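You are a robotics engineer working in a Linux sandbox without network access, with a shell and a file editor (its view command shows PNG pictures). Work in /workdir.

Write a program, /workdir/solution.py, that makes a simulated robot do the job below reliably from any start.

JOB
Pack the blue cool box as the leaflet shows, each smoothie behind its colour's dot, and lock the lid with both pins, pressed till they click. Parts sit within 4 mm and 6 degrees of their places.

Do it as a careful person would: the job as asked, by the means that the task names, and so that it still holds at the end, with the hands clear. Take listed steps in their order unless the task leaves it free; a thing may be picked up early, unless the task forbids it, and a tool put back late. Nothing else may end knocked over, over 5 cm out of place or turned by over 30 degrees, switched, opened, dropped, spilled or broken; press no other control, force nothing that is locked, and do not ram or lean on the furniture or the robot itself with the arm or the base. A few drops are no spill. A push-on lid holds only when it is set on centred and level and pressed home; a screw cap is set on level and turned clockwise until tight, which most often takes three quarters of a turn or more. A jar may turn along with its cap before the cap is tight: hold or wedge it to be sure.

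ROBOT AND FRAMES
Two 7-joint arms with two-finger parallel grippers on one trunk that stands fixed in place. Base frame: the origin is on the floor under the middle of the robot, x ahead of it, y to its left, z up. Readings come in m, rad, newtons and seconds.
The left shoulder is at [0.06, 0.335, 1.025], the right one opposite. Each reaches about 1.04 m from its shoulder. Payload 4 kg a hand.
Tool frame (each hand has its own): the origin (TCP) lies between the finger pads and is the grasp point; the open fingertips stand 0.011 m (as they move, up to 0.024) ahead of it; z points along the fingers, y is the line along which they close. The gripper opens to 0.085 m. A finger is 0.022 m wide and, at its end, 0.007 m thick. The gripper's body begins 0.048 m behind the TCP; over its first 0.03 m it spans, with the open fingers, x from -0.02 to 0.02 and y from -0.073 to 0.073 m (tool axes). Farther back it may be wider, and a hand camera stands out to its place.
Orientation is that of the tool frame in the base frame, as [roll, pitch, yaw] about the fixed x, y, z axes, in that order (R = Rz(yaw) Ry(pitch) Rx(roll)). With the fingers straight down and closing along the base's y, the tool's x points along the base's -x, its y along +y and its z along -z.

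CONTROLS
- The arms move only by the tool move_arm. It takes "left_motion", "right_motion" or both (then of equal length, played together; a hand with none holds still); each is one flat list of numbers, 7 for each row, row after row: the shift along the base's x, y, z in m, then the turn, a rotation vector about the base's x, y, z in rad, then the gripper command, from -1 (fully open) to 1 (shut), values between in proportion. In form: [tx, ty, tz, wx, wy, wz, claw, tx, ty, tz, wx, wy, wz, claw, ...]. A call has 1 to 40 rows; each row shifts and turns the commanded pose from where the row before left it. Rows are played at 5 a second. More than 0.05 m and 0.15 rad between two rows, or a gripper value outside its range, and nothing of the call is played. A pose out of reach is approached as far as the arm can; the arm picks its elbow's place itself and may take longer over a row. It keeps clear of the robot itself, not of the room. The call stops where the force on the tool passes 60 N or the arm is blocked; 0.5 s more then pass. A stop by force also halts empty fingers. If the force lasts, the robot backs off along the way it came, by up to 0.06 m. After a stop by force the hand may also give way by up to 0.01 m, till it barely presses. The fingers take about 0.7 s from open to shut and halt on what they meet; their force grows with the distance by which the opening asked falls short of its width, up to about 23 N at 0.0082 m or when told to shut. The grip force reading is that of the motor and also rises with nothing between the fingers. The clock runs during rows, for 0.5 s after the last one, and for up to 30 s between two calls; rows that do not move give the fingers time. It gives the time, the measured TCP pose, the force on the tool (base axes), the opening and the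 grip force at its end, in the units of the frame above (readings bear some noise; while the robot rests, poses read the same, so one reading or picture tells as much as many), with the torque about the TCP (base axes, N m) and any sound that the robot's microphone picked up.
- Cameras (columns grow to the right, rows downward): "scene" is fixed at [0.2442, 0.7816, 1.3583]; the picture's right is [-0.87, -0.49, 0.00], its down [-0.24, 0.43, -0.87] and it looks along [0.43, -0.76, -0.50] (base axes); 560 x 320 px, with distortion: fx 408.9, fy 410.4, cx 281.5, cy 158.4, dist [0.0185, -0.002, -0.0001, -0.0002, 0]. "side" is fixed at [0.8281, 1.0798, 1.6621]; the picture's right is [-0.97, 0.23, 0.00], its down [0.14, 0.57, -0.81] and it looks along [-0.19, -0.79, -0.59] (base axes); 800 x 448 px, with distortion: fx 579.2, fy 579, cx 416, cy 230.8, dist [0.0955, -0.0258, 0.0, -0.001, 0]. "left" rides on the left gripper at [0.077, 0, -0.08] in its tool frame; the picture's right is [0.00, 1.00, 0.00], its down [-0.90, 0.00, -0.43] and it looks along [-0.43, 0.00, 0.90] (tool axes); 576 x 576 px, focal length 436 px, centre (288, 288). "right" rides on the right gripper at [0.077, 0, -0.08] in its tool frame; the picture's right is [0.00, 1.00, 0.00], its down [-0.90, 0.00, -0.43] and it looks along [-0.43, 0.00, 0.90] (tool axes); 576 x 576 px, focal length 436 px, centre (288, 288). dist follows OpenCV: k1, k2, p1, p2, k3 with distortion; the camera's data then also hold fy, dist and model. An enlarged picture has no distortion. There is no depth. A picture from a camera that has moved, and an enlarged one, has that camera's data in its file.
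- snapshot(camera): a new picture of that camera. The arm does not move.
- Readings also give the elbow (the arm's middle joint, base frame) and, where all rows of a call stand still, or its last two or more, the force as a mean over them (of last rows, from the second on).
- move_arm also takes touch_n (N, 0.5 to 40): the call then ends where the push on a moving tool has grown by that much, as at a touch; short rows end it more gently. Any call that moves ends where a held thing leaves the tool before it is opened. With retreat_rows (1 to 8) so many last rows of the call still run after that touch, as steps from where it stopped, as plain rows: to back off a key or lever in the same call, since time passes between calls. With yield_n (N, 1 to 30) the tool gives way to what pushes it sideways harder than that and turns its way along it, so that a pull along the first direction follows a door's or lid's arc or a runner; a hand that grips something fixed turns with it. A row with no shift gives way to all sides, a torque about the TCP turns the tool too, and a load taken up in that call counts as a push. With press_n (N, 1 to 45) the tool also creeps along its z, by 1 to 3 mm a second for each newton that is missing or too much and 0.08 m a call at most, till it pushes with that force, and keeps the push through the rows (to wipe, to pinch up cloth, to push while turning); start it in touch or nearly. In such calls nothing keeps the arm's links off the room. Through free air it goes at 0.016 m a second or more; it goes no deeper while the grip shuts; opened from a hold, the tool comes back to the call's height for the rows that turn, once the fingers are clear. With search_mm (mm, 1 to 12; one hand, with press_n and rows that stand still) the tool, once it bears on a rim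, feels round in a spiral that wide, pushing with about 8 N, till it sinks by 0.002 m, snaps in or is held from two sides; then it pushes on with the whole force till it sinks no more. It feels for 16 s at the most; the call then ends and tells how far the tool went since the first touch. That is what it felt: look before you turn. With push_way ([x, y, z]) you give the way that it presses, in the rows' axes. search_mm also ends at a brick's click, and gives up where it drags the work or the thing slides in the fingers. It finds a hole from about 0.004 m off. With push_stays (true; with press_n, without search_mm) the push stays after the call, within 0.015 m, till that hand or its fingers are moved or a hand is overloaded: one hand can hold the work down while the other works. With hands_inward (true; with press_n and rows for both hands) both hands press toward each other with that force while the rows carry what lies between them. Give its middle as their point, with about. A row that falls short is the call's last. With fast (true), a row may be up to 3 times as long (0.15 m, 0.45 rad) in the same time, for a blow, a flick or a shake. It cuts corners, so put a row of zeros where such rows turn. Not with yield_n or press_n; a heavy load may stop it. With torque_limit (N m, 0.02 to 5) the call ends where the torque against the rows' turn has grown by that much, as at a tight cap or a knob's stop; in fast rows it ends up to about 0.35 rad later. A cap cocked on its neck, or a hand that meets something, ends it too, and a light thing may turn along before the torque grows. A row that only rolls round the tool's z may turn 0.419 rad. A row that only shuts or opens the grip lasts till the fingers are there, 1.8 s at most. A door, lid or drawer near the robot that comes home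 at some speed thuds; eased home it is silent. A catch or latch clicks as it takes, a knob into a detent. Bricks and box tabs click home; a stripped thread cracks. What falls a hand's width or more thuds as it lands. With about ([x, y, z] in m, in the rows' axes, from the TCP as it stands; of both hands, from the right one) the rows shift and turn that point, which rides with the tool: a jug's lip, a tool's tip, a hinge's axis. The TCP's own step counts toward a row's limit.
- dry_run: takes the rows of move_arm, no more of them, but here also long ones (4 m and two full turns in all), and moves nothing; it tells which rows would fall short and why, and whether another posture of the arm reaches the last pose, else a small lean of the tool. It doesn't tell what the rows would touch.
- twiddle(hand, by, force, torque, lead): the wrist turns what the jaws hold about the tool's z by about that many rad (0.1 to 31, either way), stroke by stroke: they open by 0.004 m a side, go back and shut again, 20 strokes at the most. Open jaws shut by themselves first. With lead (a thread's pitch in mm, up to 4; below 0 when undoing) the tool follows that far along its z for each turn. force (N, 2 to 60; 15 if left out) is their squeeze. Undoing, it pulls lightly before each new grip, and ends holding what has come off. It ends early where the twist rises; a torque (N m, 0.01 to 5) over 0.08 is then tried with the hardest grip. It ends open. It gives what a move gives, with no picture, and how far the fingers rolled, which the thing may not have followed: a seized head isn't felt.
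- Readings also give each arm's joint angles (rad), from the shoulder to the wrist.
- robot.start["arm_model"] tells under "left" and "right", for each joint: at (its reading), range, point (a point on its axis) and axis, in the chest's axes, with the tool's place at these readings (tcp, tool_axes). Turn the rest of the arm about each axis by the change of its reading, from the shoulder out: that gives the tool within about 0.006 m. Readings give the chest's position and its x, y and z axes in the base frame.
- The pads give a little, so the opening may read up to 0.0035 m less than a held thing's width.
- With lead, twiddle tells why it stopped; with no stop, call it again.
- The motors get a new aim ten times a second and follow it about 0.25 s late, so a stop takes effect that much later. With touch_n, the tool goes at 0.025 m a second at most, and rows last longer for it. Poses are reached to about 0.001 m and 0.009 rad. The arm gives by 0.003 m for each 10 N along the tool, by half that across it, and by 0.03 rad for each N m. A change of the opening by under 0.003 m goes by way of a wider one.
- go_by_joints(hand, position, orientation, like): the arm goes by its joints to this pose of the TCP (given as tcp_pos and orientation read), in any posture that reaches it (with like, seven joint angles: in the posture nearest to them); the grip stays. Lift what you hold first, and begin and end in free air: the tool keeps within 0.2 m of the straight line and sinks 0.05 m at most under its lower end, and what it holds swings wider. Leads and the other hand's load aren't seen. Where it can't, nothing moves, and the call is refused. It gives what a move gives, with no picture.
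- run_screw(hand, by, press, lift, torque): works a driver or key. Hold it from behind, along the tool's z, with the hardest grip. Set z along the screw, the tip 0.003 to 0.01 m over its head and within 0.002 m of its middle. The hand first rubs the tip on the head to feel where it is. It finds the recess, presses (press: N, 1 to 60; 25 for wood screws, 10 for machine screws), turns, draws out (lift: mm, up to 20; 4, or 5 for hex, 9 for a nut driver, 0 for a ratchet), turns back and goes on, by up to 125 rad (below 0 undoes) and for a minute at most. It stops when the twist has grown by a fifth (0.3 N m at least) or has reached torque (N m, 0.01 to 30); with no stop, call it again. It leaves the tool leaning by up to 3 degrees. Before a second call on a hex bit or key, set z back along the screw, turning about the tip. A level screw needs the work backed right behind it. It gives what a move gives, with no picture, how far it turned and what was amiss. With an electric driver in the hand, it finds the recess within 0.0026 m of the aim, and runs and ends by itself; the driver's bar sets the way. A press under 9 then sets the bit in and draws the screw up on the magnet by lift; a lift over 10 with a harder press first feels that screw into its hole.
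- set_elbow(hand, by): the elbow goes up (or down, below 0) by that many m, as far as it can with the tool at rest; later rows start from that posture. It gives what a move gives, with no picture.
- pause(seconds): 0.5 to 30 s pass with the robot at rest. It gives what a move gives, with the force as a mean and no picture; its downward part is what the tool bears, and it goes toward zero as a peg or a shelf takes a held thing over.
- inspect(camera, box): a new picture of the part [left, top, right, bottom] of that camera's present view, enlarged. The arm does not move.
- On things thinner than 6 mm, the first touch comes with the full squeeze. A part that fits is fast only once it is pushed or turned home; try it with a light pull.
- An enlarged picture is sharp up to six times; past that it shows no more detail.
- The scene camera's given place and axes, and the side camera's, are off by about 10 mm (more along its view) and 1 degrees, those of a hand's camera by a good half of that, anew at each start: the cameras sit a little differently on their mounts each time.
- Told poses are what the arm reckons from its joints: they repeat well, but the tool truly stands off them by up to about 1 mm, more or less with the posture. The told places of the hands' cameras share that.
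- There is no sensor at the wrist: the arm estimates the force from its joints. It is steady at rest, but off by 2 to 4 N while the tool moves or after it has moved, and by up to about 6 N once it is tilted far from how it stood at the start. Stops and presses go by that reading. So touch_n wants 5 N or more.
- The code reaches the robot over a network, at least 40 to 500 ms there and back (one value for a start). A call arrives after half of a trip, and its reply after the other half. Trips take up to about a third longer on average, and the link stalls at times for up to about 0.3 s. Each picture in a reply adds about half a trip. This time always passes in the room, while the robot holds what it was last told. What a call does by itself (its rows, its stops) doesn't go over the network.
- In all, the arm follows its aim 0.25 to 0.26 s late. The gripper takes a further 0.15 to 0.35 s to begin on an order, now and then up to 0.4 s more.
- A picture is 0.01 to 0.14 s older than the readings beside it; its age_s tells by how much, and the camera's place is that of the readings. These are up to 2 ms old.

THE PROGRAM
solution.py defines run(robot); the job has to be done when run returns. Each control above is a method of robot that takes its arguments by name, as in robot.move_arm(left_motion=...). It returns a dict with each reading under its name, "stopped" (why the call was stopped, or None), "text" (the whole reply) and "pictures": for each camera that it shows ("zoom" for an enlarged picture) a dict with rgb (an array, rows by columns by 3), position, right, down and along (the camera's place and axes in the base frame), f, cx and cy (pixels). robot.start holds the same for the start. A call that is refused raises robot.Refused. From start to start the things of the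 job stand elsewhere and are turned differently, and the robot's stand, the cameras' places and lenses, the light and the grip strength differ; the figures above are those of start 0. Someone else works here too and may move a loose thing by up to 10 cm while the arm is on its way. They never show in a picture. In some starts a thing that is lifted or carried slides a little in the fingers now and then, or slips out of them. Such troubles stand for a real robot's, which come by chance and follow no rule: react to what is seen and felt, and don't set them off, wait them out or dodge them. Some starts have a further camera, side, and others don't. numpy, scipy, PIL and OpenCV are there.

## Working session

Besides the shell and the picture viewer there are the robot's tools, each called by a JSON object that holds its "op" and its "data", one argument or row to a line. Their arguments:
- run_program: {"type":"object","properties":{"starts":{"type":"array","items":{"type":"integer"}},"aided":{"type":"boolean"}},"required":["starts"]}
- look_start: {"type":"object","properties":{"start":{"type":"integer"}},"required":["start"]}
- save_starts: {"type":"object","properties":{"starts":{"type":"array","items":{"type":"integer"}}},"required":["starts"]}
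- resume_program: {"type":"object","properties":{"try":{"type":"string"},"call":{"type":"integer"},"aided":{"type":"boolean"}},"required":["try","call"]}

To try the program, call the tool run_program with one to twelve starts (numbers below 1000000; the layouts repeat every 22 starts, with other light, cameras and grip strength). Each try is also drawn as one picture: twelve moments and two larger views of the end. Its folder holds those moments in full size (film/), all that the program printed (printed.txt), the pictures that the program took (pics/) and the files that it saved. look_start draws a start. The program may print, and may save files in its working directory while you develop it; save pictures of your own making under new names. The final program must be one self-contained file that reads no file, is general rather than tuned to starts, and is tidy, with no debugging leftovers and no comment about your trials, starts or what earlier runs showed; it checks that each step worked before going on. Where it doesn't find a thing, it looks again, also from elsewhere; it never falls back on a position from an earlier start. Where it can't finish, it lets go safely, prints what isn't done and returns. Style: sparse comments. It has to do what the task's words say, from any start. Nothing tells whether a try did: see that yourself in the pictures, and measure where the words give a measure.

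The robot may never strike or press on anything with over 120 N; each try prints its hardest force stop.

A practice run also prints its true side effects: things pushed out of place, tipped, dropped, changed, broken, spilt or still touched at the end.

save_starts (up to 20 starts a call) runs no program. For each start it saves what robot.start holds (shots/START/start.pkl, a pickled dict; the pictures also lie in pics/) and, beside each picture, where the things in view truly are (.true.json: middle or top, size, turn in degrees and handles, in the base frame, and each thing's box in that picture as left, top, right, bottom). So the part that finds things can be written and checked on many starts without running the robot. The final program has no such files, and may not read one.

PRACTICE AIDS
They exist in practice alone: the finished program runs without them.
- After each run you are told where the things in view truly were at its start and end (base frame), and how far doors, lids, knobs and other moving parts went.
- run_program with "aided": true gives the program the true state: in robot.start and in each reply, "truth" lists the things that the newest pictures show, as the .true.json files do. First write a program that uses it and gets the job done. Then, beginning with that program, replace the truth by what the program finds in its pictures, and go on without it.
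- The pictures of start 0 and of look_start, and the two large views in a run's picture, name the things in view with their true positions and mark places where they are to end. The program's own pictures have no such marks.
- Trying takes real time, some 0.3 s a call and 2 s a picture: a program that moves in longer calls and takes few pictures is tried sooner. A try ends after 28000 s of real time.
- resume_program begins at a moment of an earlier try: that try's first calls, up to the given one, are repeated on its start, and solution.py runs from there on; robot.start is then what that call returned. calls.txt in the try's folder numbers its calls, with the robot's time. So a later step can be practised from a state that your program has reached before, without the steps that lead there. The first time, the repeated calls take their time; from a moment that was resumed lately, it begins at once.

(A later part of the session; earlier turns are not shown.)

View /workdir/dev/a.png

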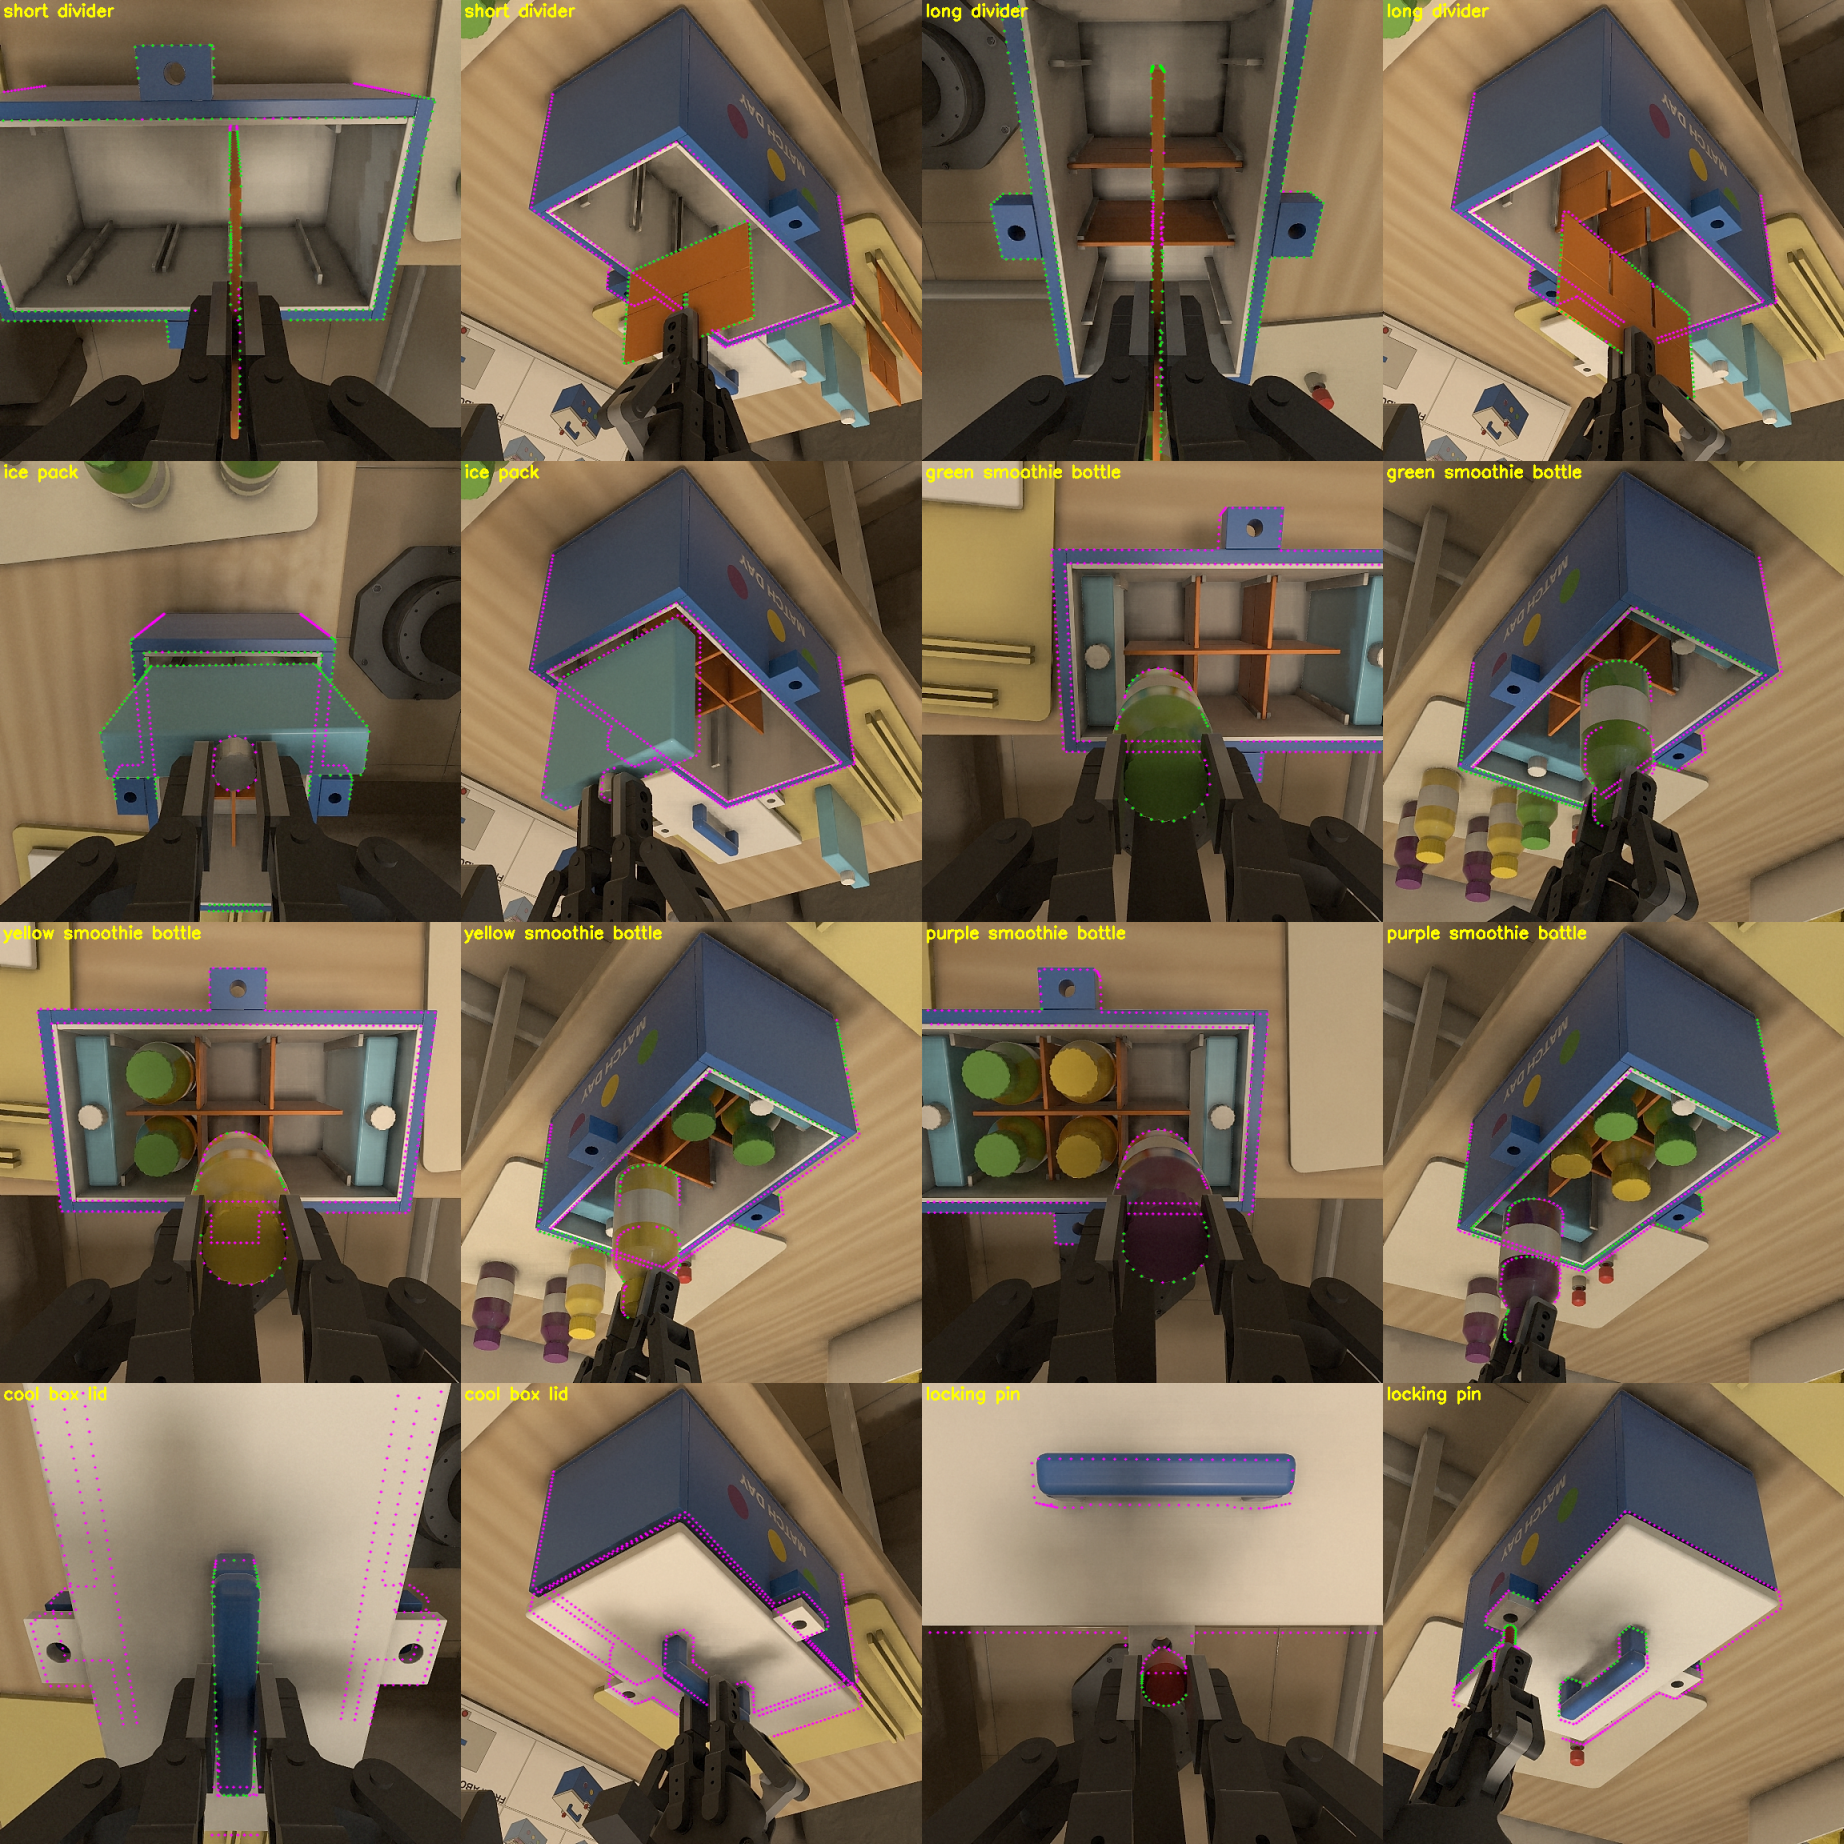

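```bash
cd /workdir && ls . src dev runs | head -100 && wc -l src/* && cat src/a_geometry.py src/b_parts.py
```

```text
.:
dev
old
pics
runs
shots
solution.py
src
start0

dev:
a.png
b.png
base.py
cal.pkl
col.pkl
collect1.py
collect2.py
ed.py
env.py
fit1.py
hand.py
m.png
mont.py
summ.py
t1.py
t2.py
t3.py
t4.py
t5.py
t6.py
t7.py
t8.py
t9.py
truth.py
u.py
v2.py
v3.py
vis.py
white.pkl
wrap.py
x0.npy

runs:
003_start0
004_start0
005_start0
005_start18
006_start0
007_start1
007_start10
007_start11
007_start15
007_start16
007_start2
007_start21
007_start3
007_start4
007_start5
007_start7
007_start8
008_start2
009_start2

src:
a_geometry.py
b_parts.py
c_vision.py
d_arm.py
e_job.py
  176 src/a_geometry.py
  144 src/b_parts.py
  278 src/c_vision.py
  131 src/d_arm.py
  482 src/e_job.py
 1211 total
"""Packs the cool box: dividers, ice packs, smoothies, lid and pins, in the leaflet's order.

One hand works while the other watches. Poses are 4 x 4 matrices in metres; shapes are given in mm.
"""
from collections import namedtuple
from itertools import product

import cv2
import numpy as np
from scipy.ndimage import gaussian_filter1d
from scipy.spatial.transform import Rotation

MM = 0.001
DEG = np.pi / 180
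UP = np.array([0.0, 0.0, 1.0])

FULL_GAP = 0.085
HAND_LENGTH = 0.31
WRIST_REACH = 0.722
USUAL_TABLE = 0.74

# The box's frame: origin under its middle, x from the dotted side to the back, y along it.
RIM = 0.1215
FLOOR = 0.012
LUG = 0.074
CELL = 0.053
POCKET = 0.0938


class Trouble(Exception):
    pass


# Geometry

def shift(*p):
    T = np.eye(4)
    T[:3, 3] = np.hstack(p)
    return T


def turn(x=0.0, y=0.0, z=0.0):
    T = np.eye(4)
    T[:3, :3] = cv2.Rodrigues(np.array([x, y, z], float))[0]
    return T


def frame(x, y, z):
    T = np.eye(4)
    T[:3, :3] = Rotation.from_matrix(np.column_stack([x, y, z])).as_matrix()
    return T


def about(point, T):
    return shift(point) @ T @ shift(-np.asarray(point))


def raised(T, height):
    return shift(0, 0, height) @ T


def inv(T):
    out = np.eye(4)
    out[:3, :3] = T[:3, :3].T
    out[:3, 3] = -T[:3, 3] @ T[:3, :3]
    return out


def at(T, points=(0, 0, 0)):
    return np.asarray(points, float) @ T[:3, :3].T + T[:3, 3]


def heading(T):
    return np.arctan2(-T[0, 1], T[1, 1])


def tilt(T):
    return np.arccos(np.clip(T[2, 2], -1, 1))


def rotvec(T):
    return Rotation.from_matrix(T[:3, :3]).as_rotvec()


def norm(v):
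    return np.linalg.norm(v, axis=-1)


def unit(v):
    return v / (np.linalg.norm(v, axis=-1, keepdims=True) + 1e-12)


def swing(a, b):
    """The least rotation vector that takes direction a to direction b."""
    axis = np.cross(a, b)
    return unit(axis) * np.arctan2(norm(axis), a @ b)


def ramp(x, low, high):
    return np.clip((x - low) / (high - low), 0, 1)


def block(*spans):
    return np.array(list(product(*(s if np.ndim(s) else (-s, s) for s in spans)))) * MM


def lathe(*profile):
    angles = np.arange(32) * np.pi / 16
    return np.array([[r * np.cos(a), r * np.sin(a), z] for r, z in profile for a in angles]) * MM


def solids(*shapes):
    """Each shape's bounding block, as the matrix that maps the cube from -1 to 1 onto it."""
    return np.array([shift((s.min(0) + s.max(0)) / 2) @ np.diag([*np.ptp(s, axis=0) / 2, 1]) for s in shapes])


def heights(bodies):
    half = abs(bodies[:, 2, :3]).sum(1)
    return (bodies[:, 2, 3] - half).min(), (bodies[:, 2, 3] + half).max()


def clearance(ours, theirs):
    """The room between two sets of solids, below zero where they overlap."""
    a, b = np.broadcast_arrays(ours.swapaxes(1, 2)[:, None, :, :3], theirs.swapaxes(1, 2)[None, :, :, :3])
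    a, b = a.reshape(-1, 4, 3), b.reshape(-1, 4, 3)
    edges = np.concatenate([a[:, :3], b[:, :3]], 1)
    crossed = np.cross(unit(a[:, :3, None]), unit(b[:, None, :3])).reshape(-1, 9, 3)
    axes = unit(np.concatenate([edges, crossed + 1e-6], 1))
    apart = abs(axes @ (b[:, 3] - a[:, 3])[:, :, None])[..., 0] - abs(axes @ edges.swapaxes(1, 2)).sum(2)
    return apart.max(1).min()


def within(points, bodies, margin):
    inside = np.zeros(len(points), bool)
    for body in bodies:
        inside |= np.all(abs(at(np.linalg.inv(body), points)) < 1 + margin / norm(body[:3, :3].T), 1)
    return inside


def hidden(eye, points, bodies):
    back = np.linalg.inv(bodies)[:, :3].swapaxes(1, 2)
    start = (np.r_[eye, 1] @ back)[:, None]
    way = (points - eye) @ back[:, :3] + 1e-12
    enter = ((-np.sign(way) - start) / way).max(2)
    leave = ((np.sign(way) - start) / way).min(2)
    return ((enter < leave) & (enter > 0) & (enter < 1)).any(0)


def strokes(corners, spacing):
    """Points along a closed line, and the way it runs at each."""
    sides = np.roll(corners, -1, 0) - corners
    ends = np.cumsum(norm(sides))
    along = np.arange(spacing / 2, ends[-1], spacing)
    k = np.searchsorted(ends, along)
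    ways = unit(sides[k])
    return corners[k] + sides[k] + ways * (along - ends[k])[:, None], ways


def tool(yaw, lean=0.0):
    """Fingers down with the camera on the side that yaw points to; the tips lean that way (degrees)."""
    return turn(z=yaw * DEG) @ turn(x=np.pi) @ turn(y=lean * DEG)


def fingertips(gap):
    return 0.0245 - 0.0135 * (gap / FULL_GAP) ** 2.5


def hand(gap):
    half, tip = gap / 2 / MM, fingertips(gap) / MM
    shapes = [block(20, 57 + 0.38 * half, (-100, -48)), block((-55, 40), 42, (-310, -85)),
              block((40, 98), 14, (-125, -84)), block((40, 80), 46, (-170, -140))]
    for s in (-1, 1):
        shapes += [block(11, (s * half, s * (half + 7)), (tip - 6, tip)),
                   block(11, (s * half, s * (half + 12)), (tip - 38, tip - 6)),
                   block(16, (s * half, s * (half + 30)), (-50, tip - 38))]
    return solids(*shapes)


# The parts. A part's frame has its origin under its middle and y along its length.

Grip = namedtuple('Grip', 'pose width opening cost')


def grips(point, width, depth, yaws, leans, cost=0.0, room=14, axes=np.eye(4)):
    """Ways to take a part round a point of it, which the fingertips pass by depth."""
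    back = shift(0, 0, depth * MM - fingertips(width * MM))
    return [Grip(shift(np.array(point) * MM) @ axes @ tool(yaw, lean) @ back, width * MM,
                 min((width + room) * MM, FULL_GAP), cost + 0.002 * abs(abs(lean) - abs(leans[0])))
            for yaw in yaws for lean in leans]


def border_grips(half, height, thickness):
    """Ways to take a slab by its faces at its sides, corners and foot."""
    found = []
    for way in range(30, 331, 30):
        y, z = np.sign(np.round([np.sin(way * DEG), np.cos(way * DEG)], 3))
        point = (0, y * (half - 13), height / 2 + z * (height / 2 - 13))
        found += grips(point, thickness, 7, [-90], [way], 1.0) + grips(point, thickness, 7, [90], [-way], 1.0)
    return found


class Kind:
    """A sort of part: convex coloured pieces, stacked along z, and the ways to take it."""

    def __init__(self, name, colour, middle, pieces, ways, is_round=False, stand=None):
        self.name, self.colour, self.pieces, self.grips = name, colour, pieces, ways
        self.is_round, self.stand = is_round, stand
        self.middle = middle * MM * UP
        self.corners = np.vstack([corners for _, corners in pieces])
        self.solids = solids(*(corners for _, corners in pieces))
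        self.radius = max(norm(corners - self.middle).max() for c, corners in pieces if c == colour)
        self.turns = [turn(z=a * DEG) for a in range(0, 360, 30 if is_round else 180)]

    def layers(self, eye):
        return sorted(self.pieces, key=lambda p: max(p[1][:, 2].min() - eye[2], eye[2] - p[1][:, 2].max()))

    def edges(self, eye):
        """The outline seen from the eye, as colour, points and ways; the colour lies to the left."""
        camera = inv(shift(eye) @ turn(*swing(UP, self.middle - eye + 1e-9)))

        def flat(points):
            local = at(camera, points)
            return (local[:, :2] / local[:, 2:]).astype(np.float32)

        hulls = [(colour, corners[cv2.convexHull(flat(corners), clockwise=True, returnPoints=False).ravel()])
                 for colour, corners in self.layers(eye)]
        for k, (colour, hull) in enumerate(hulls):
            if colour:
                points, ways = strokes(hull, min(0.004, self.radius / 14))
                beside = points - eye + 0.0008 * unit(np.cross(points - eye, ways))
                free = np.ones(len(points), bool)
                for j, (other, cover) in enumerate(hulls):
                    if j < k or j > k and other == colour:
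                        free &= (beside @ np.cross(cover - eye, np.roll(cover, -1, 0) - cover).T > 0).any(1)
                yield colour, points[free], ways[free]


def divider(name, half, slots, bridge, holds):
    cuts = [-half, *(slot + side for slot in slots for side in (-2.2, 2.2)), half]
    pieces = [('orange', block(1.5, cuts[k:k + 2], bridge if k % 2 else (0, 75))) for k in range(len(cuts) - 1)]
    ways = border_grips(half, 75, 3)
    for y in (0, -holds, holds):
        ways += grips((0, y, 62), 3, 7, [90, -90], [0, 12, -12, 25, -25], 0.01 * abs(y), 13)
    for y, face in product((-25, -14, 14, 25) if len(slots) == 1 else (-42, 0, 42), (-90, 90)):
        ways += grips((0, y, 37.5), 75, 4, [90, -90], [0, 15, -15], 2.0, axes=turn(y=face * DEG))
    return Kind(name, 'orange', 37.5, pieces, ways, stand=solids(block(8, half + 15, (0, 14))))


def smoothie(colour):
    pieces = [(colour, lathe((21, 1), (21, 24))), (None, lathe((22, 24), (22, 51))),
              (colour, lathe((21, 51), (21, 68), (12, 87))), (colour, lathe((15, 87), (15, 102)))]
    ways = grips((0, 0, 95), 30, 12.5, AROUND, [12, 0, 24, 36], room=15)
    ways += grips((0, 0, 40), 44, 13, AROUND, [90, -90, 65, -65, 115, -115], 1.0, 16)
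    return Kind(f'{colour} smoothie', colour, 68, pieces, ways, is_round=True)


def ice_pack():
    pieces = [('cyan', block(10, 50.5, (0, 90))), ('white', lathe((8, 90), (8, 102)))]
    ways = border_grips(50.5, 90, 20) + grips((0, 0, 102.5), 16, 8, [0, 180], [90, -90], 1.0)
    for x, lean in product((-2, 2), (0, 6, -6, 14, -14)):
        ways += grips((x, 0, 91.5 + 0.18 * abs(lean)), 16, 0, [0, 180], [lean], 0.02 * abs(lean))
    return Kind('ice pack', 'cyan', 70, pieces, ways)


def lid():
    pieces = [('white', block(62.8, 115.8, (4, 18))), ('blue', block(7, 44, (38, 48)))]
    ways = grips((0, 0, 43), 14, 11, [-90, 90], [0, 15, -15], room=21)
    for s in (-1, 1):
        pieces += [('white', block((s * 62.8, s * 85), 16, (4, 13.5))),
                   ('blue', block(7, (s * 32, s * 44), (18, 38)))]
        for y in (-45, 45):
            ways += grips((s * 50, y, 9), 18, 10, [90, -90], [0, 30, -30], 2.0, axes=turn(y=s * 90 * DEG))
    return Kind('lid', 'blue', 43, pieces, ways)


def pin():
    pieces = [('red', lathe((3, 0), (4, 2), (4, 21))), ('red', lathe((9, 21), (9, 34.5), (7.5, 36)))]
    ways = grips((0, 0, 30), 18, 6, AROUND, [12, 0, 24, 36], room=16)
    ways += grips((0, 0, 8), 8, 5, AROUND, [103, -103, 90, -90, 118, -118], 1.0, 18)
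    return Kind('pin', 'red', 28, pieces, ways, is_round=True, stand=solids(block(9, 9, (0, 14))))


AROUND = range(0, 360, 30)
SHORT = divider('short divider', 51.5, [0], (0, 37.5), 22)
LONG = divider('long divider', 77.5, [-26.5, 26.5], (37.5, 75), 53)
SMOOTHIES = [smoothie(colour) for colour in ('green', 'yellow', 'purple')]
ICE, LID, PIN = ice_pack(), lid(), pin()

BOX = solids(*(shape for s in (-1, 1) for shape in (block((s * 52.5, s * 62.6), 115.4, (0, 121.5)),
                                                    block(62.6, (s * 105, s * 115.4), (0, 121.5)),
                                                    block((s * 62.6, s * 85), 16, (104, 121.5)))))
SHELL = Kind('box', 'blue', 61, [('blue', block(62.6, 115.4, (0, 121.5))), ('blue', block(85, 16, (104, 121.5)))], [])


def rim_line(x, y):
    return strokes(block(x, y, [RIM / MM])[[0, 1, 3, 2]], 0.004)


def box_edges(eye):
    yield 'blue', *rim_line(55.1, 108.1)
    for colour, points, ways in SHELL.edges(eye):
        off_table = points[:, 2] > 0.005
        yield colour, points[off_table], ways[off_table]


class Part:
    def __init__(self, kind, pose):
        self.kind, self.pose = kind, pose

    @property
    def middle(self):
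        return at(self.pose, self.kind.middle)

    @property
    def corners(self):
        return at(self.pose, self.kind.corners)

    @property
    def solids(self):
        return self.pose @ self.kind.solids
```

```bash
cd /workdir && cat src/c_vision.py src/d_arm.py
```

```text
# Vision. Colours are told by the logs of red and blue over green, and of green over white.

COLOURS = {
    'blue': lambda r, b, light: ramp(b - np.maximum(r, 0), 0.04, 0.16) * ramp(b + 0.65 * r, 0.0, 0.05),
    'cyan': lambda r, b, light: ramp(r, 0.0, -0.08) * ramp(b + 0.65 * r, 0.05, 0.0) * ramp(r + b, -0.5, -0.4),
    'green': lambda r, b, light: ramp(r, 0.0, -0.08) * ramp(r + b, -0.33, -0.48),
    'yellow': lambda r, b, light: ramp(b, -0.42, -0.62) * ramp(r, 0.0, 0.08) * ramp(r, 0.38, 0.28),
    'orange': lambda r, b, light: ramp(r, 0.28, 0.42) * ramp(b + 0.45 * r, -0.03, -0.15),
    'red': lambda r, b, light: ramp(r, 0.35, 0.6) * ramp(b + 0.45 * r, -0.15, -0.03) * ramp(b - 0.15 * r, 0.1, 0.0),
    'purple': lambda r, b, light: ramp(r + b, 0.1, 0.28) * ramp(r, 0.08, 0.18) * ramp(b - 0.35 * r, -0.28, -0.16),
    'white': lambda r, b, light: ramp(np.hypot(r, b), 0.17, 0.09) * ramp(light, -1.1, -0.7),
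}


class View:
    def __init__(self, picture, arm, hands):
        self.arm, self.hands = arm, hands
        self.rgb = picture['rgb'].astype(np.float32)
        self.f = picture['f']
        self.centre = np.array([picture['cx'], picture['cy']]) - 0.5
        self.told = shift(picture['position']) @ frame(picture['right'], picture['down'], picture['along'])
        self.masks = {}

    @property
    def pose(self):
        return self.told @ self.arm.mount

    def mask(self, colour):
        if colour not in self.masks:
            balanced = cv2.GaussianBlur(self.rgb, (0, 0), 0.8) / self.arm.white
            r, g, b = np.moveaxis(np.log(balanced + 0.024), 2, 0)
            self.masks[colour] = COLOURS[colour](r - g, b - g, g).astype(np.float32)
        return self.masks[colour]

    def pixels(self, points):
        return points[..., :2] / np.maximum(points[..., 2:], 0.005) * self.f + self.centre

    def project(self, points):
        return self.pixels(at(inv(self.pose), points))

    def shows(self, uv):
        return np.all((uv > 3) & (uv < np.array(self.rgb.shape[1::-1]) - 4), -1)

    def values(self, image, points):
        """The image's values at the points, zero where they are out of the picture."""
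        uv = self.project(points)
        shown = self.shows(uv)
        values = np.zeros(shown.shape + image.shape[2:], np.float32)
        u, v = np.round(uv[shown]).astype(int).T
        values[shown] = image[v, u]
        return values


def sample(image, uv):
    uv = uv.astype(np.float32)
    return cv2.remap(image, uv[..., 0], uv[..., 1], cv2.INTER_LINEAR, borderMode=cv2.BORDER_REPLICATE)


def match_edges(view, seen, covers, colour, points, ways, reach):
    """Looks across each model edge for the place where the colour ends."""
    local = at(seen, points)
    uv = view.pixels(local)
    shown = view.shows(uv) & (local[:, 2] > 0.02)
    shown &= ~hidden(at(view.pose), at(view.pose, local), np.vstack([view.hands, *covers]))
    points, uv, depth = points[shown], uv[shown], local[shown, 2]
    if not len(points):
        return points, uv, uv, 0
    out = unit(view.pixels(at(seen, points + 1e-4 * ways[shown])) - uv)[:, ::-1] * [-1, 1]
    window = np.maximum(2.0, reach * view.f / depth)[:, None]
    blur = max(1.0, view.f / 1200)
    apart = int(4 * blur)
    half = int(2 * window.max()) + 2 * apart
    steps = np.arange(-half, half + 1) / 2
    line = uv[:, None] + steps[None, :, None] * out[:, None]
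    slope = 2 * blur * norm(gaussian_filter1d(sample(view.rgb, line), 1.5 * blur, axis=1, order=1))
    member = sample(view.mask(colour), line)
    ends = np.roll(member, apart, 1) - np.roll(member, -apart, 1)
    peak = (slope >= np.roll(slope, 1, 1)) & (slope > np.roll(slope, -1, 1)) & (slope > 3)
    usable = peak & (ends > 0.4) & (abs(steps) <= window) & view.shows(line)
    score = usable * ends * np.sqrt(slope) * np.exp(-0.5 * (steps / window) ** 2)
    rows = np.flatnonzero(score.max(1) > 0)
    k = score[rows].argmax(1)
    a, b, c = (slope[rows, k + d] for d in (-1, 0, 1))
    found = uv[rows] + out[rows] * (steps[k] + 0.25 * (a - c) / (a - 2 * b + c))[:, None]
    return points[rows], found, out[rows], len(points)


def fit(terms, spread, reach):
    """Fits small pose changes so that model edges lie on picture edges that are at most reach away.

    A term is (view, edges, covers, seen); seen maps the changes to the model's pose in the camera's
    frame. spread gives each change's likely size, in mm and degrees. Returns the changes and, for
    each term, how many of its edge points agree and how many are in sight.
    """
    spread = np.array(spread) * np.repeat([MM, DEG], 3)
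    free = np.flatnonzero(spread)
    x = np.zeros(len(free))

    def changes(x):
        full = np.zeros(spread.size)
        full[free] = x
        return [shift(v[:3]) @ turn(*v[3:]) for v in full.reshape(spread.shape) * spread]

    def errors(x):
        moved = changes(x)
        return np.concatenate([((view.pixels(at(seen(*moved), points)) - found) * out).sum(1)
                               for (view, _, _, seen), (points, found, out) in zip(terms, matches)])

    for window in np.geomspace(reach, 0.0012, 3 + int(reach / 0.004)):
        matches, shown, scale = [], [], []
        for view, edges, covers, seen in terms:
            T = seen(*changes(x))
            *lists, counts = zip(*(match_edges(view, T, covers, *edge, window) for edge in edges(at(inv(T)))))
            matches.append([np.vstack(values) for values in lists])
            shown.append(sum(counts))
            scale.append(np.maximum(0.6, 0.3 * window * view.f / at(T, matches[-1][0])[:, 2]))
        scale = np.concatenate(scale)
        error = errors(x)
        J = np.column_stack([(errors(x + 0.01 * e) - error) / 0.01 for e in np.eye(len(x))])
        for _ in range(5):
            weighted = J.T / (scale ** 2 + error ** 2) / 4
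            x = x - np.linalg.solve(weighted @ J + np.eye(len(x)), weighted @ error + x)
            error = errors(x)
    owner = np.repeat(range(len(terms)), [len(points) for points, _, _ in matches])
    return changes(x), np.bincount(owner[abs(error) < 2.5 * scale], minlength=len(terms)), np.array(shown)


Guess = namedtuple('Guess', 'edges pose pivot spread covers')


def track(views, guesses, reach):
    """Better poses for the guesses, in the first view's terms, and the share of each outline that is seen."""
    def seen(v, g):
        back, pivot = inv(views[v].pose), guesses[g].pivot
        local = inv(pivot) @ guesses[g].pose
        return lambda *change: back @ change[v] @ pivot @ change[len(views) + g] @ local

    slack = [0] + [0.5 if view.arm is views[0].arm else 1.5 for view in views[1:]]
    terms = [(view, guess.edges, guess.covers, seen(v, g))
             for g, guess in enumerate(guesses) for v, view in enumerate(views)]
    changes, *counts = fit(terms, [[s, s, s, 0, 0, 0] for s in slack] + [g.spread for g in guesses], reach)
    agree, shown = np.reshape(counts, (2, len(guesses), -1)).sum(2)
    return [(g.pivot @ change @ inv(g.pivot) @ g.pose, share)
            for g, change, share in zip(guesses, changes[len(views):], agree / np.maximum(shown, 15))]


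def refine(views, part, spread, reach, covers=()):
    """Tracks one part; spread is taken round its middle, along its heading, length and the vertical."""
    pivot = shift(part.middle) @ turn(z=heading(part.pose))
    pose, share = track(views, [Guess(part.kind.edges, part.pose, pivot, spread, covers)], reach)[0]
    return Part(part.kind, pose), share


def box_guess(box, play):
    return Guess(box_edges, box, raised(box, RIM), [play, play, 0.5, 0, 0, play / 3], ())


def spot_box(view, table):
    """A rough pose of the box: where a blue ring with a pale inside lies at the rim's height."""
    eye, ahead = at(view.pose), view.pose[:3, 2]
    middle = eye + ahead * (table + RIM - eye[2]) / ahead[2]
    grid = np.stack(np.mgrid[-170:170, -170:170, 0:1], -1)[:, :, 0] * 0.002
    blue = view.values(view.mask('blue'), grid + middle)
    best, pose = 0.35, None
    for yaw in np.arange(-80, 81, 2) * DEG:
        x, y, _ = np.moveaxis(abs(at(turn(z=-yaw), grid[100:241, 100:241])), 2, 0)
        out = np.maximum(x - 0.055, y - 0.108)
        ring, inside = (out > 0) & (out < 0.008), (out < 0) & (out > -0.012)
        template = (ring / ring.sum() - inside / inside.sum()).astype(np.float32)
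        _, score, _, (j, i) = cv2.minMaxLoc(cv2.matchTemplate(blue, template, cv2.TM_CCORR))
        if score > best:
            best, pose = score, shift(grid[i + 70, j + 70] + middle - RIM * UP) @ turn(z=yaw)
    return pose


def calibrate(arm, sightings, play):
    """Fits the camera's seat on the hand to views of the box; a sighting is a rough pose and its views.

    Returns the box's pose in the last sighting, or None where the views don't agree.
    """
    def seen(view, box, k, v):
        back = inv(view.told)
        return lambda mount, level, *change: inv(mount) @ back @ level @ box @ change[k] @ change[-1 - v]

    shots = [(view, box, k) for k, (box, views) in enumerate(sightings) for view in views]
    terms = [(shot[0], box_edges, (), seen(*shot, v)) for v, shot in enumerate(shots)]
    spread = [[5, 5, 5, 0.5, 0.5, 0.5], [0, 0, play, 0, 0, 0]] + [[play, play, 0, 0, 0, play / 3]] * len(sightings)
    spread += [[0.4, 0.4, 0.4, 0.05, 0.05, 0.05]] * len(shots)
    (mount, level, *change), agree, shown = fit(terms, spread, 0.02)
    if np.any(agree < 0.4 * shown):
        return None
    arm.mount = mount
    box, views = sightings[-1]
    box = level @ box @ change[-1]
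    liner = at(box, rim_line(53.8, 106.7)[0])
    whites = np.vstack([view.values(view.rgb, liner) for view in views])
    arm.white = np.median(whites[whites.any(1)], 0)
    return box


def likeness(kind, view, spots, turns):
    """How well the kind's shape, in each of the turns, matches its colour round each of the spots."""
    middle = spots.mean(0)
    half, cell = 24, kind.radius / 19
    size = half + int(norm(spots - middle).max() / cell * 1.2) + 2
    centre = view.project(middle)
    pitch = cell * view.f / at(inv(view.pose), middle)[2]
    grid = np.stack(np.meshgrid(*[np.arange(-size, size + 1)] * 2), -1)
    patch = sample(cv2.GaussianBlur(view.mask(kind.colour), (0, 0), pitch / 3), centre + grid * pitch)
    places = (view.project(spots)[None] - centre) / pitch + size - half
    scores = []
    for R in turns:
        seen = inv(view.pose) @ shift(middle) @ R @ shift(-kind.middle)
        shape = np.zeros((6 * half + 3,) * 2, np.float32)
        for colour, corners in kind.layers(at(inv(seen)))[::-1]:
            uv = 3 * ((view.pixels(at(seen, corners)) - centre) / pitch + half) + 1.5
            cv2.fillConvexPoly(shape, cv2.convexHull(uv.astype(np.int32)), float(colour == kind.colour))
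        halo = cv2.dilate(shape, np.ones((13, 13), np.uint8)) - shape
        template = shape / max(shape.sum(), 1) - halo / max(halo.sum(), 1)
        template = 9 * cv2.resize(template, (2 * half + 1,) * 2, interpolation=cv2.INTER_AREA)
        scores.append(sample(cv2.matchTemplate(patch, template, cv2.TM_CCORR), places)[0])
    return np.array(scores)


def rough_poses(kind, views, centre, known, fallen):
    """Likely poses of the kind round a place on the table, upright or fallen, outside the known solids."""
    across = np.arange(-0.24, 0.24, 0.005 if fallen else 0.003)
    levels = np.arange(0, 0.17, 0.006) if fallen else [kind.middle[2] + 0.006]
    spots = np.stack(np.meshgrid(across, across, levels), -1).reshape(-1, 3) + centre
    hits = sum(view.values(cv2.dilate(view.mask(kind.colour), np.ones((7, 7))), spots) > 0.7 for view in views)
    spots, hits = spots[hits >= 2], hits[hits >= 2]
    new = ~within(spots, known, 0.006)
    spots, hits = spots[new], hits[new]
    if fallen:
        turns = [turn(z=yaw * DEG) @ turn(y=tip * DEG) for yaw in range(0, 360, 12) for tip in range(10, 180, 20)]
    else:
        turns = [turn(z=yaw * DEG) for yaw in range(0, 1 if kind.is_round else 180, 4)]
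    groups = np.unique(np.floor(spots / 0.06), axis=0, return_inverse=True)[1].ravel()
    found = []
    for group in np.argsort(-np.bincount(groups, hits - 1.9))[:10 if fallen else 30]:
        near = spots[groups == group]
        scores = np.mean([likeness(kind, view, near, turns) for view in views], 0)
        for k in np.argsort(-scores.max(1))[:3 if fallen else 1]:
            found.append((scores[k].max(), shift(near[scores[k].argmax()]) @ turns[k] @ shift(-kind.middle)))
    return [pose for score, pose in sorted(found, key=lambda f: -f[0])[:8] if score > 0.25]


def straightened(part):
    """Takes a slight tilt for none, and gives a round part's free turn a level y axis."""
    kind, axis = part.kind, part.pose[:3, 2]
    if tilt(part.pose) < (8 if kind.is_round else 2) * DEG:
        R = turn(z=0 if kind.is_round else heading(part.pose))
    elif kind.is_round:
        R = turn(z=np.arctan2(axis[1], axis[0])) @ turn(y=tilt(part.pose))
    else:
        return part
    return Part(kind, shift(part.middle) @ R @ shift(-kind.middle))


def find_parts(kinds, views, centre, known, fallen):
    """The parts of these kinds that the views show round a place on the table, the surest first."""
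    found = []
    for kind in kinds:
        poses = rough_poses(kind, views, centre, known, fallen)
        if fallen and kind in (SHORT, LONG):
            poses += [pose @ about(kind.middle, turn(x=np.pi)) for pose in poses]
        for pose in poses:
            covers = [known] if fallen or kind.stand is None else [known, pose @ kind.stand]
            tip = 12 if fallen else 1 if kind.is_round else 4
            found.append(refine(views, Part(kind, pose), [8, 8, 8, tip, tip, 8], 0.008, covers))
    parts = []
    for part, share in sorted(found, key=lambda f: -f[1]):
        if share > 0.45 and not any(within(part.middle[None], other.solids, 0.012)[0]
                                    for other in parts if other.kind.colour == part.kind.colour):
            parts.append(straightened(part))
    return parts


# The arms

class Arm:
    def __init__(self, robot, name):
        self.robot, self.name = robot, name
        self.side = 1 if name == 'left' else -1
        self.shoulder = np.array([0.06, 0.33 * self.side, 1.025])
        self.reply = robot.start
        self.claw = -1.0
        self.other = None
        self.held = None
        self.origin = None
        self.clicks = 0
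        self.mount = np.eye(4)
        self.white = np.array([190.0, 170.0, 148.0], np.float32)
        self.first = View(robot.start['pictures'][name], self, None)
        self.camera = inv(self.pose) @ self.first.told

    def read(self, key):
        return np.array(self.reply[f'{self.name}_{key}'], float)

    @property
    def pose(self):
        T = shift(self.read('tcp_pos'))
        T[:3, :3] = Rotation.from_euler('xyz', self.read('orientation')).as_matrix()
        return T

    @property
    def gap(self):
        return float(np.clip(self.read('finger_gap'), 0, FULL_GAP))

    @property
    def solids(self):
        return self.pose @ hand(self.gap)

    @property
    def load(self):
        """The held part where it is now; held keeps it in the tool's frame."""
        return Part(self.held.kind, self.pose @ self.held.pose)

    def stretch(self, T):
        return at(T, [0, 0, -HAND_LENGTH]) - self.shoulder

    def strain(self, *poses):
        """How awkward the first pose is; endless if any is out of reach."""
        if not all(0.28 < norm(self.stretch(T)) < WRIST_REACH for T in poses):
            return np.inf
        T = poses[0]
        return 1 + T[2, 2] + 0.2 * (1 - T[:3, 0] @ unit(self.stretch(T) + [1, 0, 0]))

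    def drawn_in(self, T, spare=0.0):
        """The pose, shifted level toward the shoulder as far as it takes to reach it."""
        x, y, z = self.stretch(T)
        excess = np.hypot(x, y) - np.sqrt(max((WRIST_REACH - spare) ** 2 - z ** 2, 0))
        return shift(-max(excess, 0) * unit(np.array([x, y, 0]))) @ T

    def rows(self, goals, step, long_way=None):
        """Rows through the goals; on the way to the goal numbered long_way, the hand rolls the far way round."""
        rows, here = [], self.pose
        for index, goal in enumerate(goals):
            tip = swing(here[:3, 2], goal[:3, 2])
            roll = heading(inv(turn(*tip) @ here) @ goal)
            if index == long_way:
                roll -= np.copysign(2 * np.pi, roll)
            way = at(goal) - at(here)
            n = int(max(norm(way) / step, np.hypot(roll, norm(tip)) / 0.14)) + 1
            turns = [turn(*(tip * k / n)) @ turn(*(here[:3, 2] * roll * k / n)) for k in range(n + 1)]
            rows += [np.r_[way / n, rotvec(b @ inv(a))] for a, b in zip(turns, turns[1:])]
            here = goal
        return rows

    def motion(self, rows):
        return {f'{self.name}_motion': [float(v) for row in rows for v in (*row, self.claw)]}

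    def can_play(self, rows):
        while len(rows) > 40:
            pairs = zip(rows[::2], rows[1::2] + [np.zeros(6)])
            rows = [np.r_[a[:3] + b[:3], rotvec(turn(*b[3:]) @ turn(*a[3:]))] for a, b in pairs]
        return 'fall short' not in self.robot.dry_run(**self.motion(rows))['text']

    def play(self, rows, **options):
        """False if the rows were stopped or fell short."""
        for k in range(0, len(rows), 40):
            self.reply = self.robot.move_arm(**self.motion(rows[k:k + 40]), **options)
            self.clicks += any(sound in self.reply['text'] for sound in ('snap', 'click'))
            if self.held and (self.gap < 0.0012 or 'left the tool' in self.reply['text']):
                name, self.held = self.held.kind.name, None
                raise Trouble(f'the {name} slipped out of the {self.name} hand')
            if self.reply['stopped'] or 'out of reach' in self.reply['text']:
                return False
        return True

    def move(self, *goals, step=0.03, **options):
        return self.play(self.rows(goals, step), **options)

    def travel(self, goal, level, step=0.04):
        """Goes up to the level, across and down to the goal; False if the arm can't."""
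        here = self.pose
        goals = [raised(here, 0.02)] if here[2, 3] < level - 0.02 else []
        goals += [self.drawn_in(raised(T, max(0, level - T[2, 3]))) for T in (here, goal)] + [goal]
        for long_way in (None, len(goals) - 2):
            rows = self.rows(goals, step, long_way)
            if self.can_play(rows):
                return self.play(rows)
        return False

    def grip(self, gap):
        self.claw = 1 - 2 * min(gap, FULL_GAP) / FULL_GAP
        self.play([np.zeros(6)] * 2)

    def let_go(self):
        self.held = None
        self.grip(self.gap + 0.008)

    def look(self, points=None):
        """A picture, enlarged to the given points if there are any."""
        hands = np.vstack([self.solids, self.other.solids])
        if points is None:
            return View(self.robot.snapshot(camera=self.name)['pictures'][self.name], self, hands)
        uv = self.first.pixels(at(inv(self.pose @ self.camera @ self.mount), points))
        size = len(self.first.rgb)
        half = int(np.clip(np.ptp(uv, axis=0).max() / 2 + 15, size / 12, size / 2))
        u, v = np.clip((uv.min(0) + uv.max(0)) / 2, half, size - half).astype(int).tolist()
        reply = self.robot.inspect(camera=self.name, box=[u - half, v - half, u + half, v + half])
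        return View(reply['pictures']['zoom'], self, hands)

    def aimed(self, point, distance, facing):
        """The tool pose, turned like facing, whose camera has the point in the middle of its picture."""
        return shift(point - at(facing @ self.camera, distance * UP)) @ facing
```

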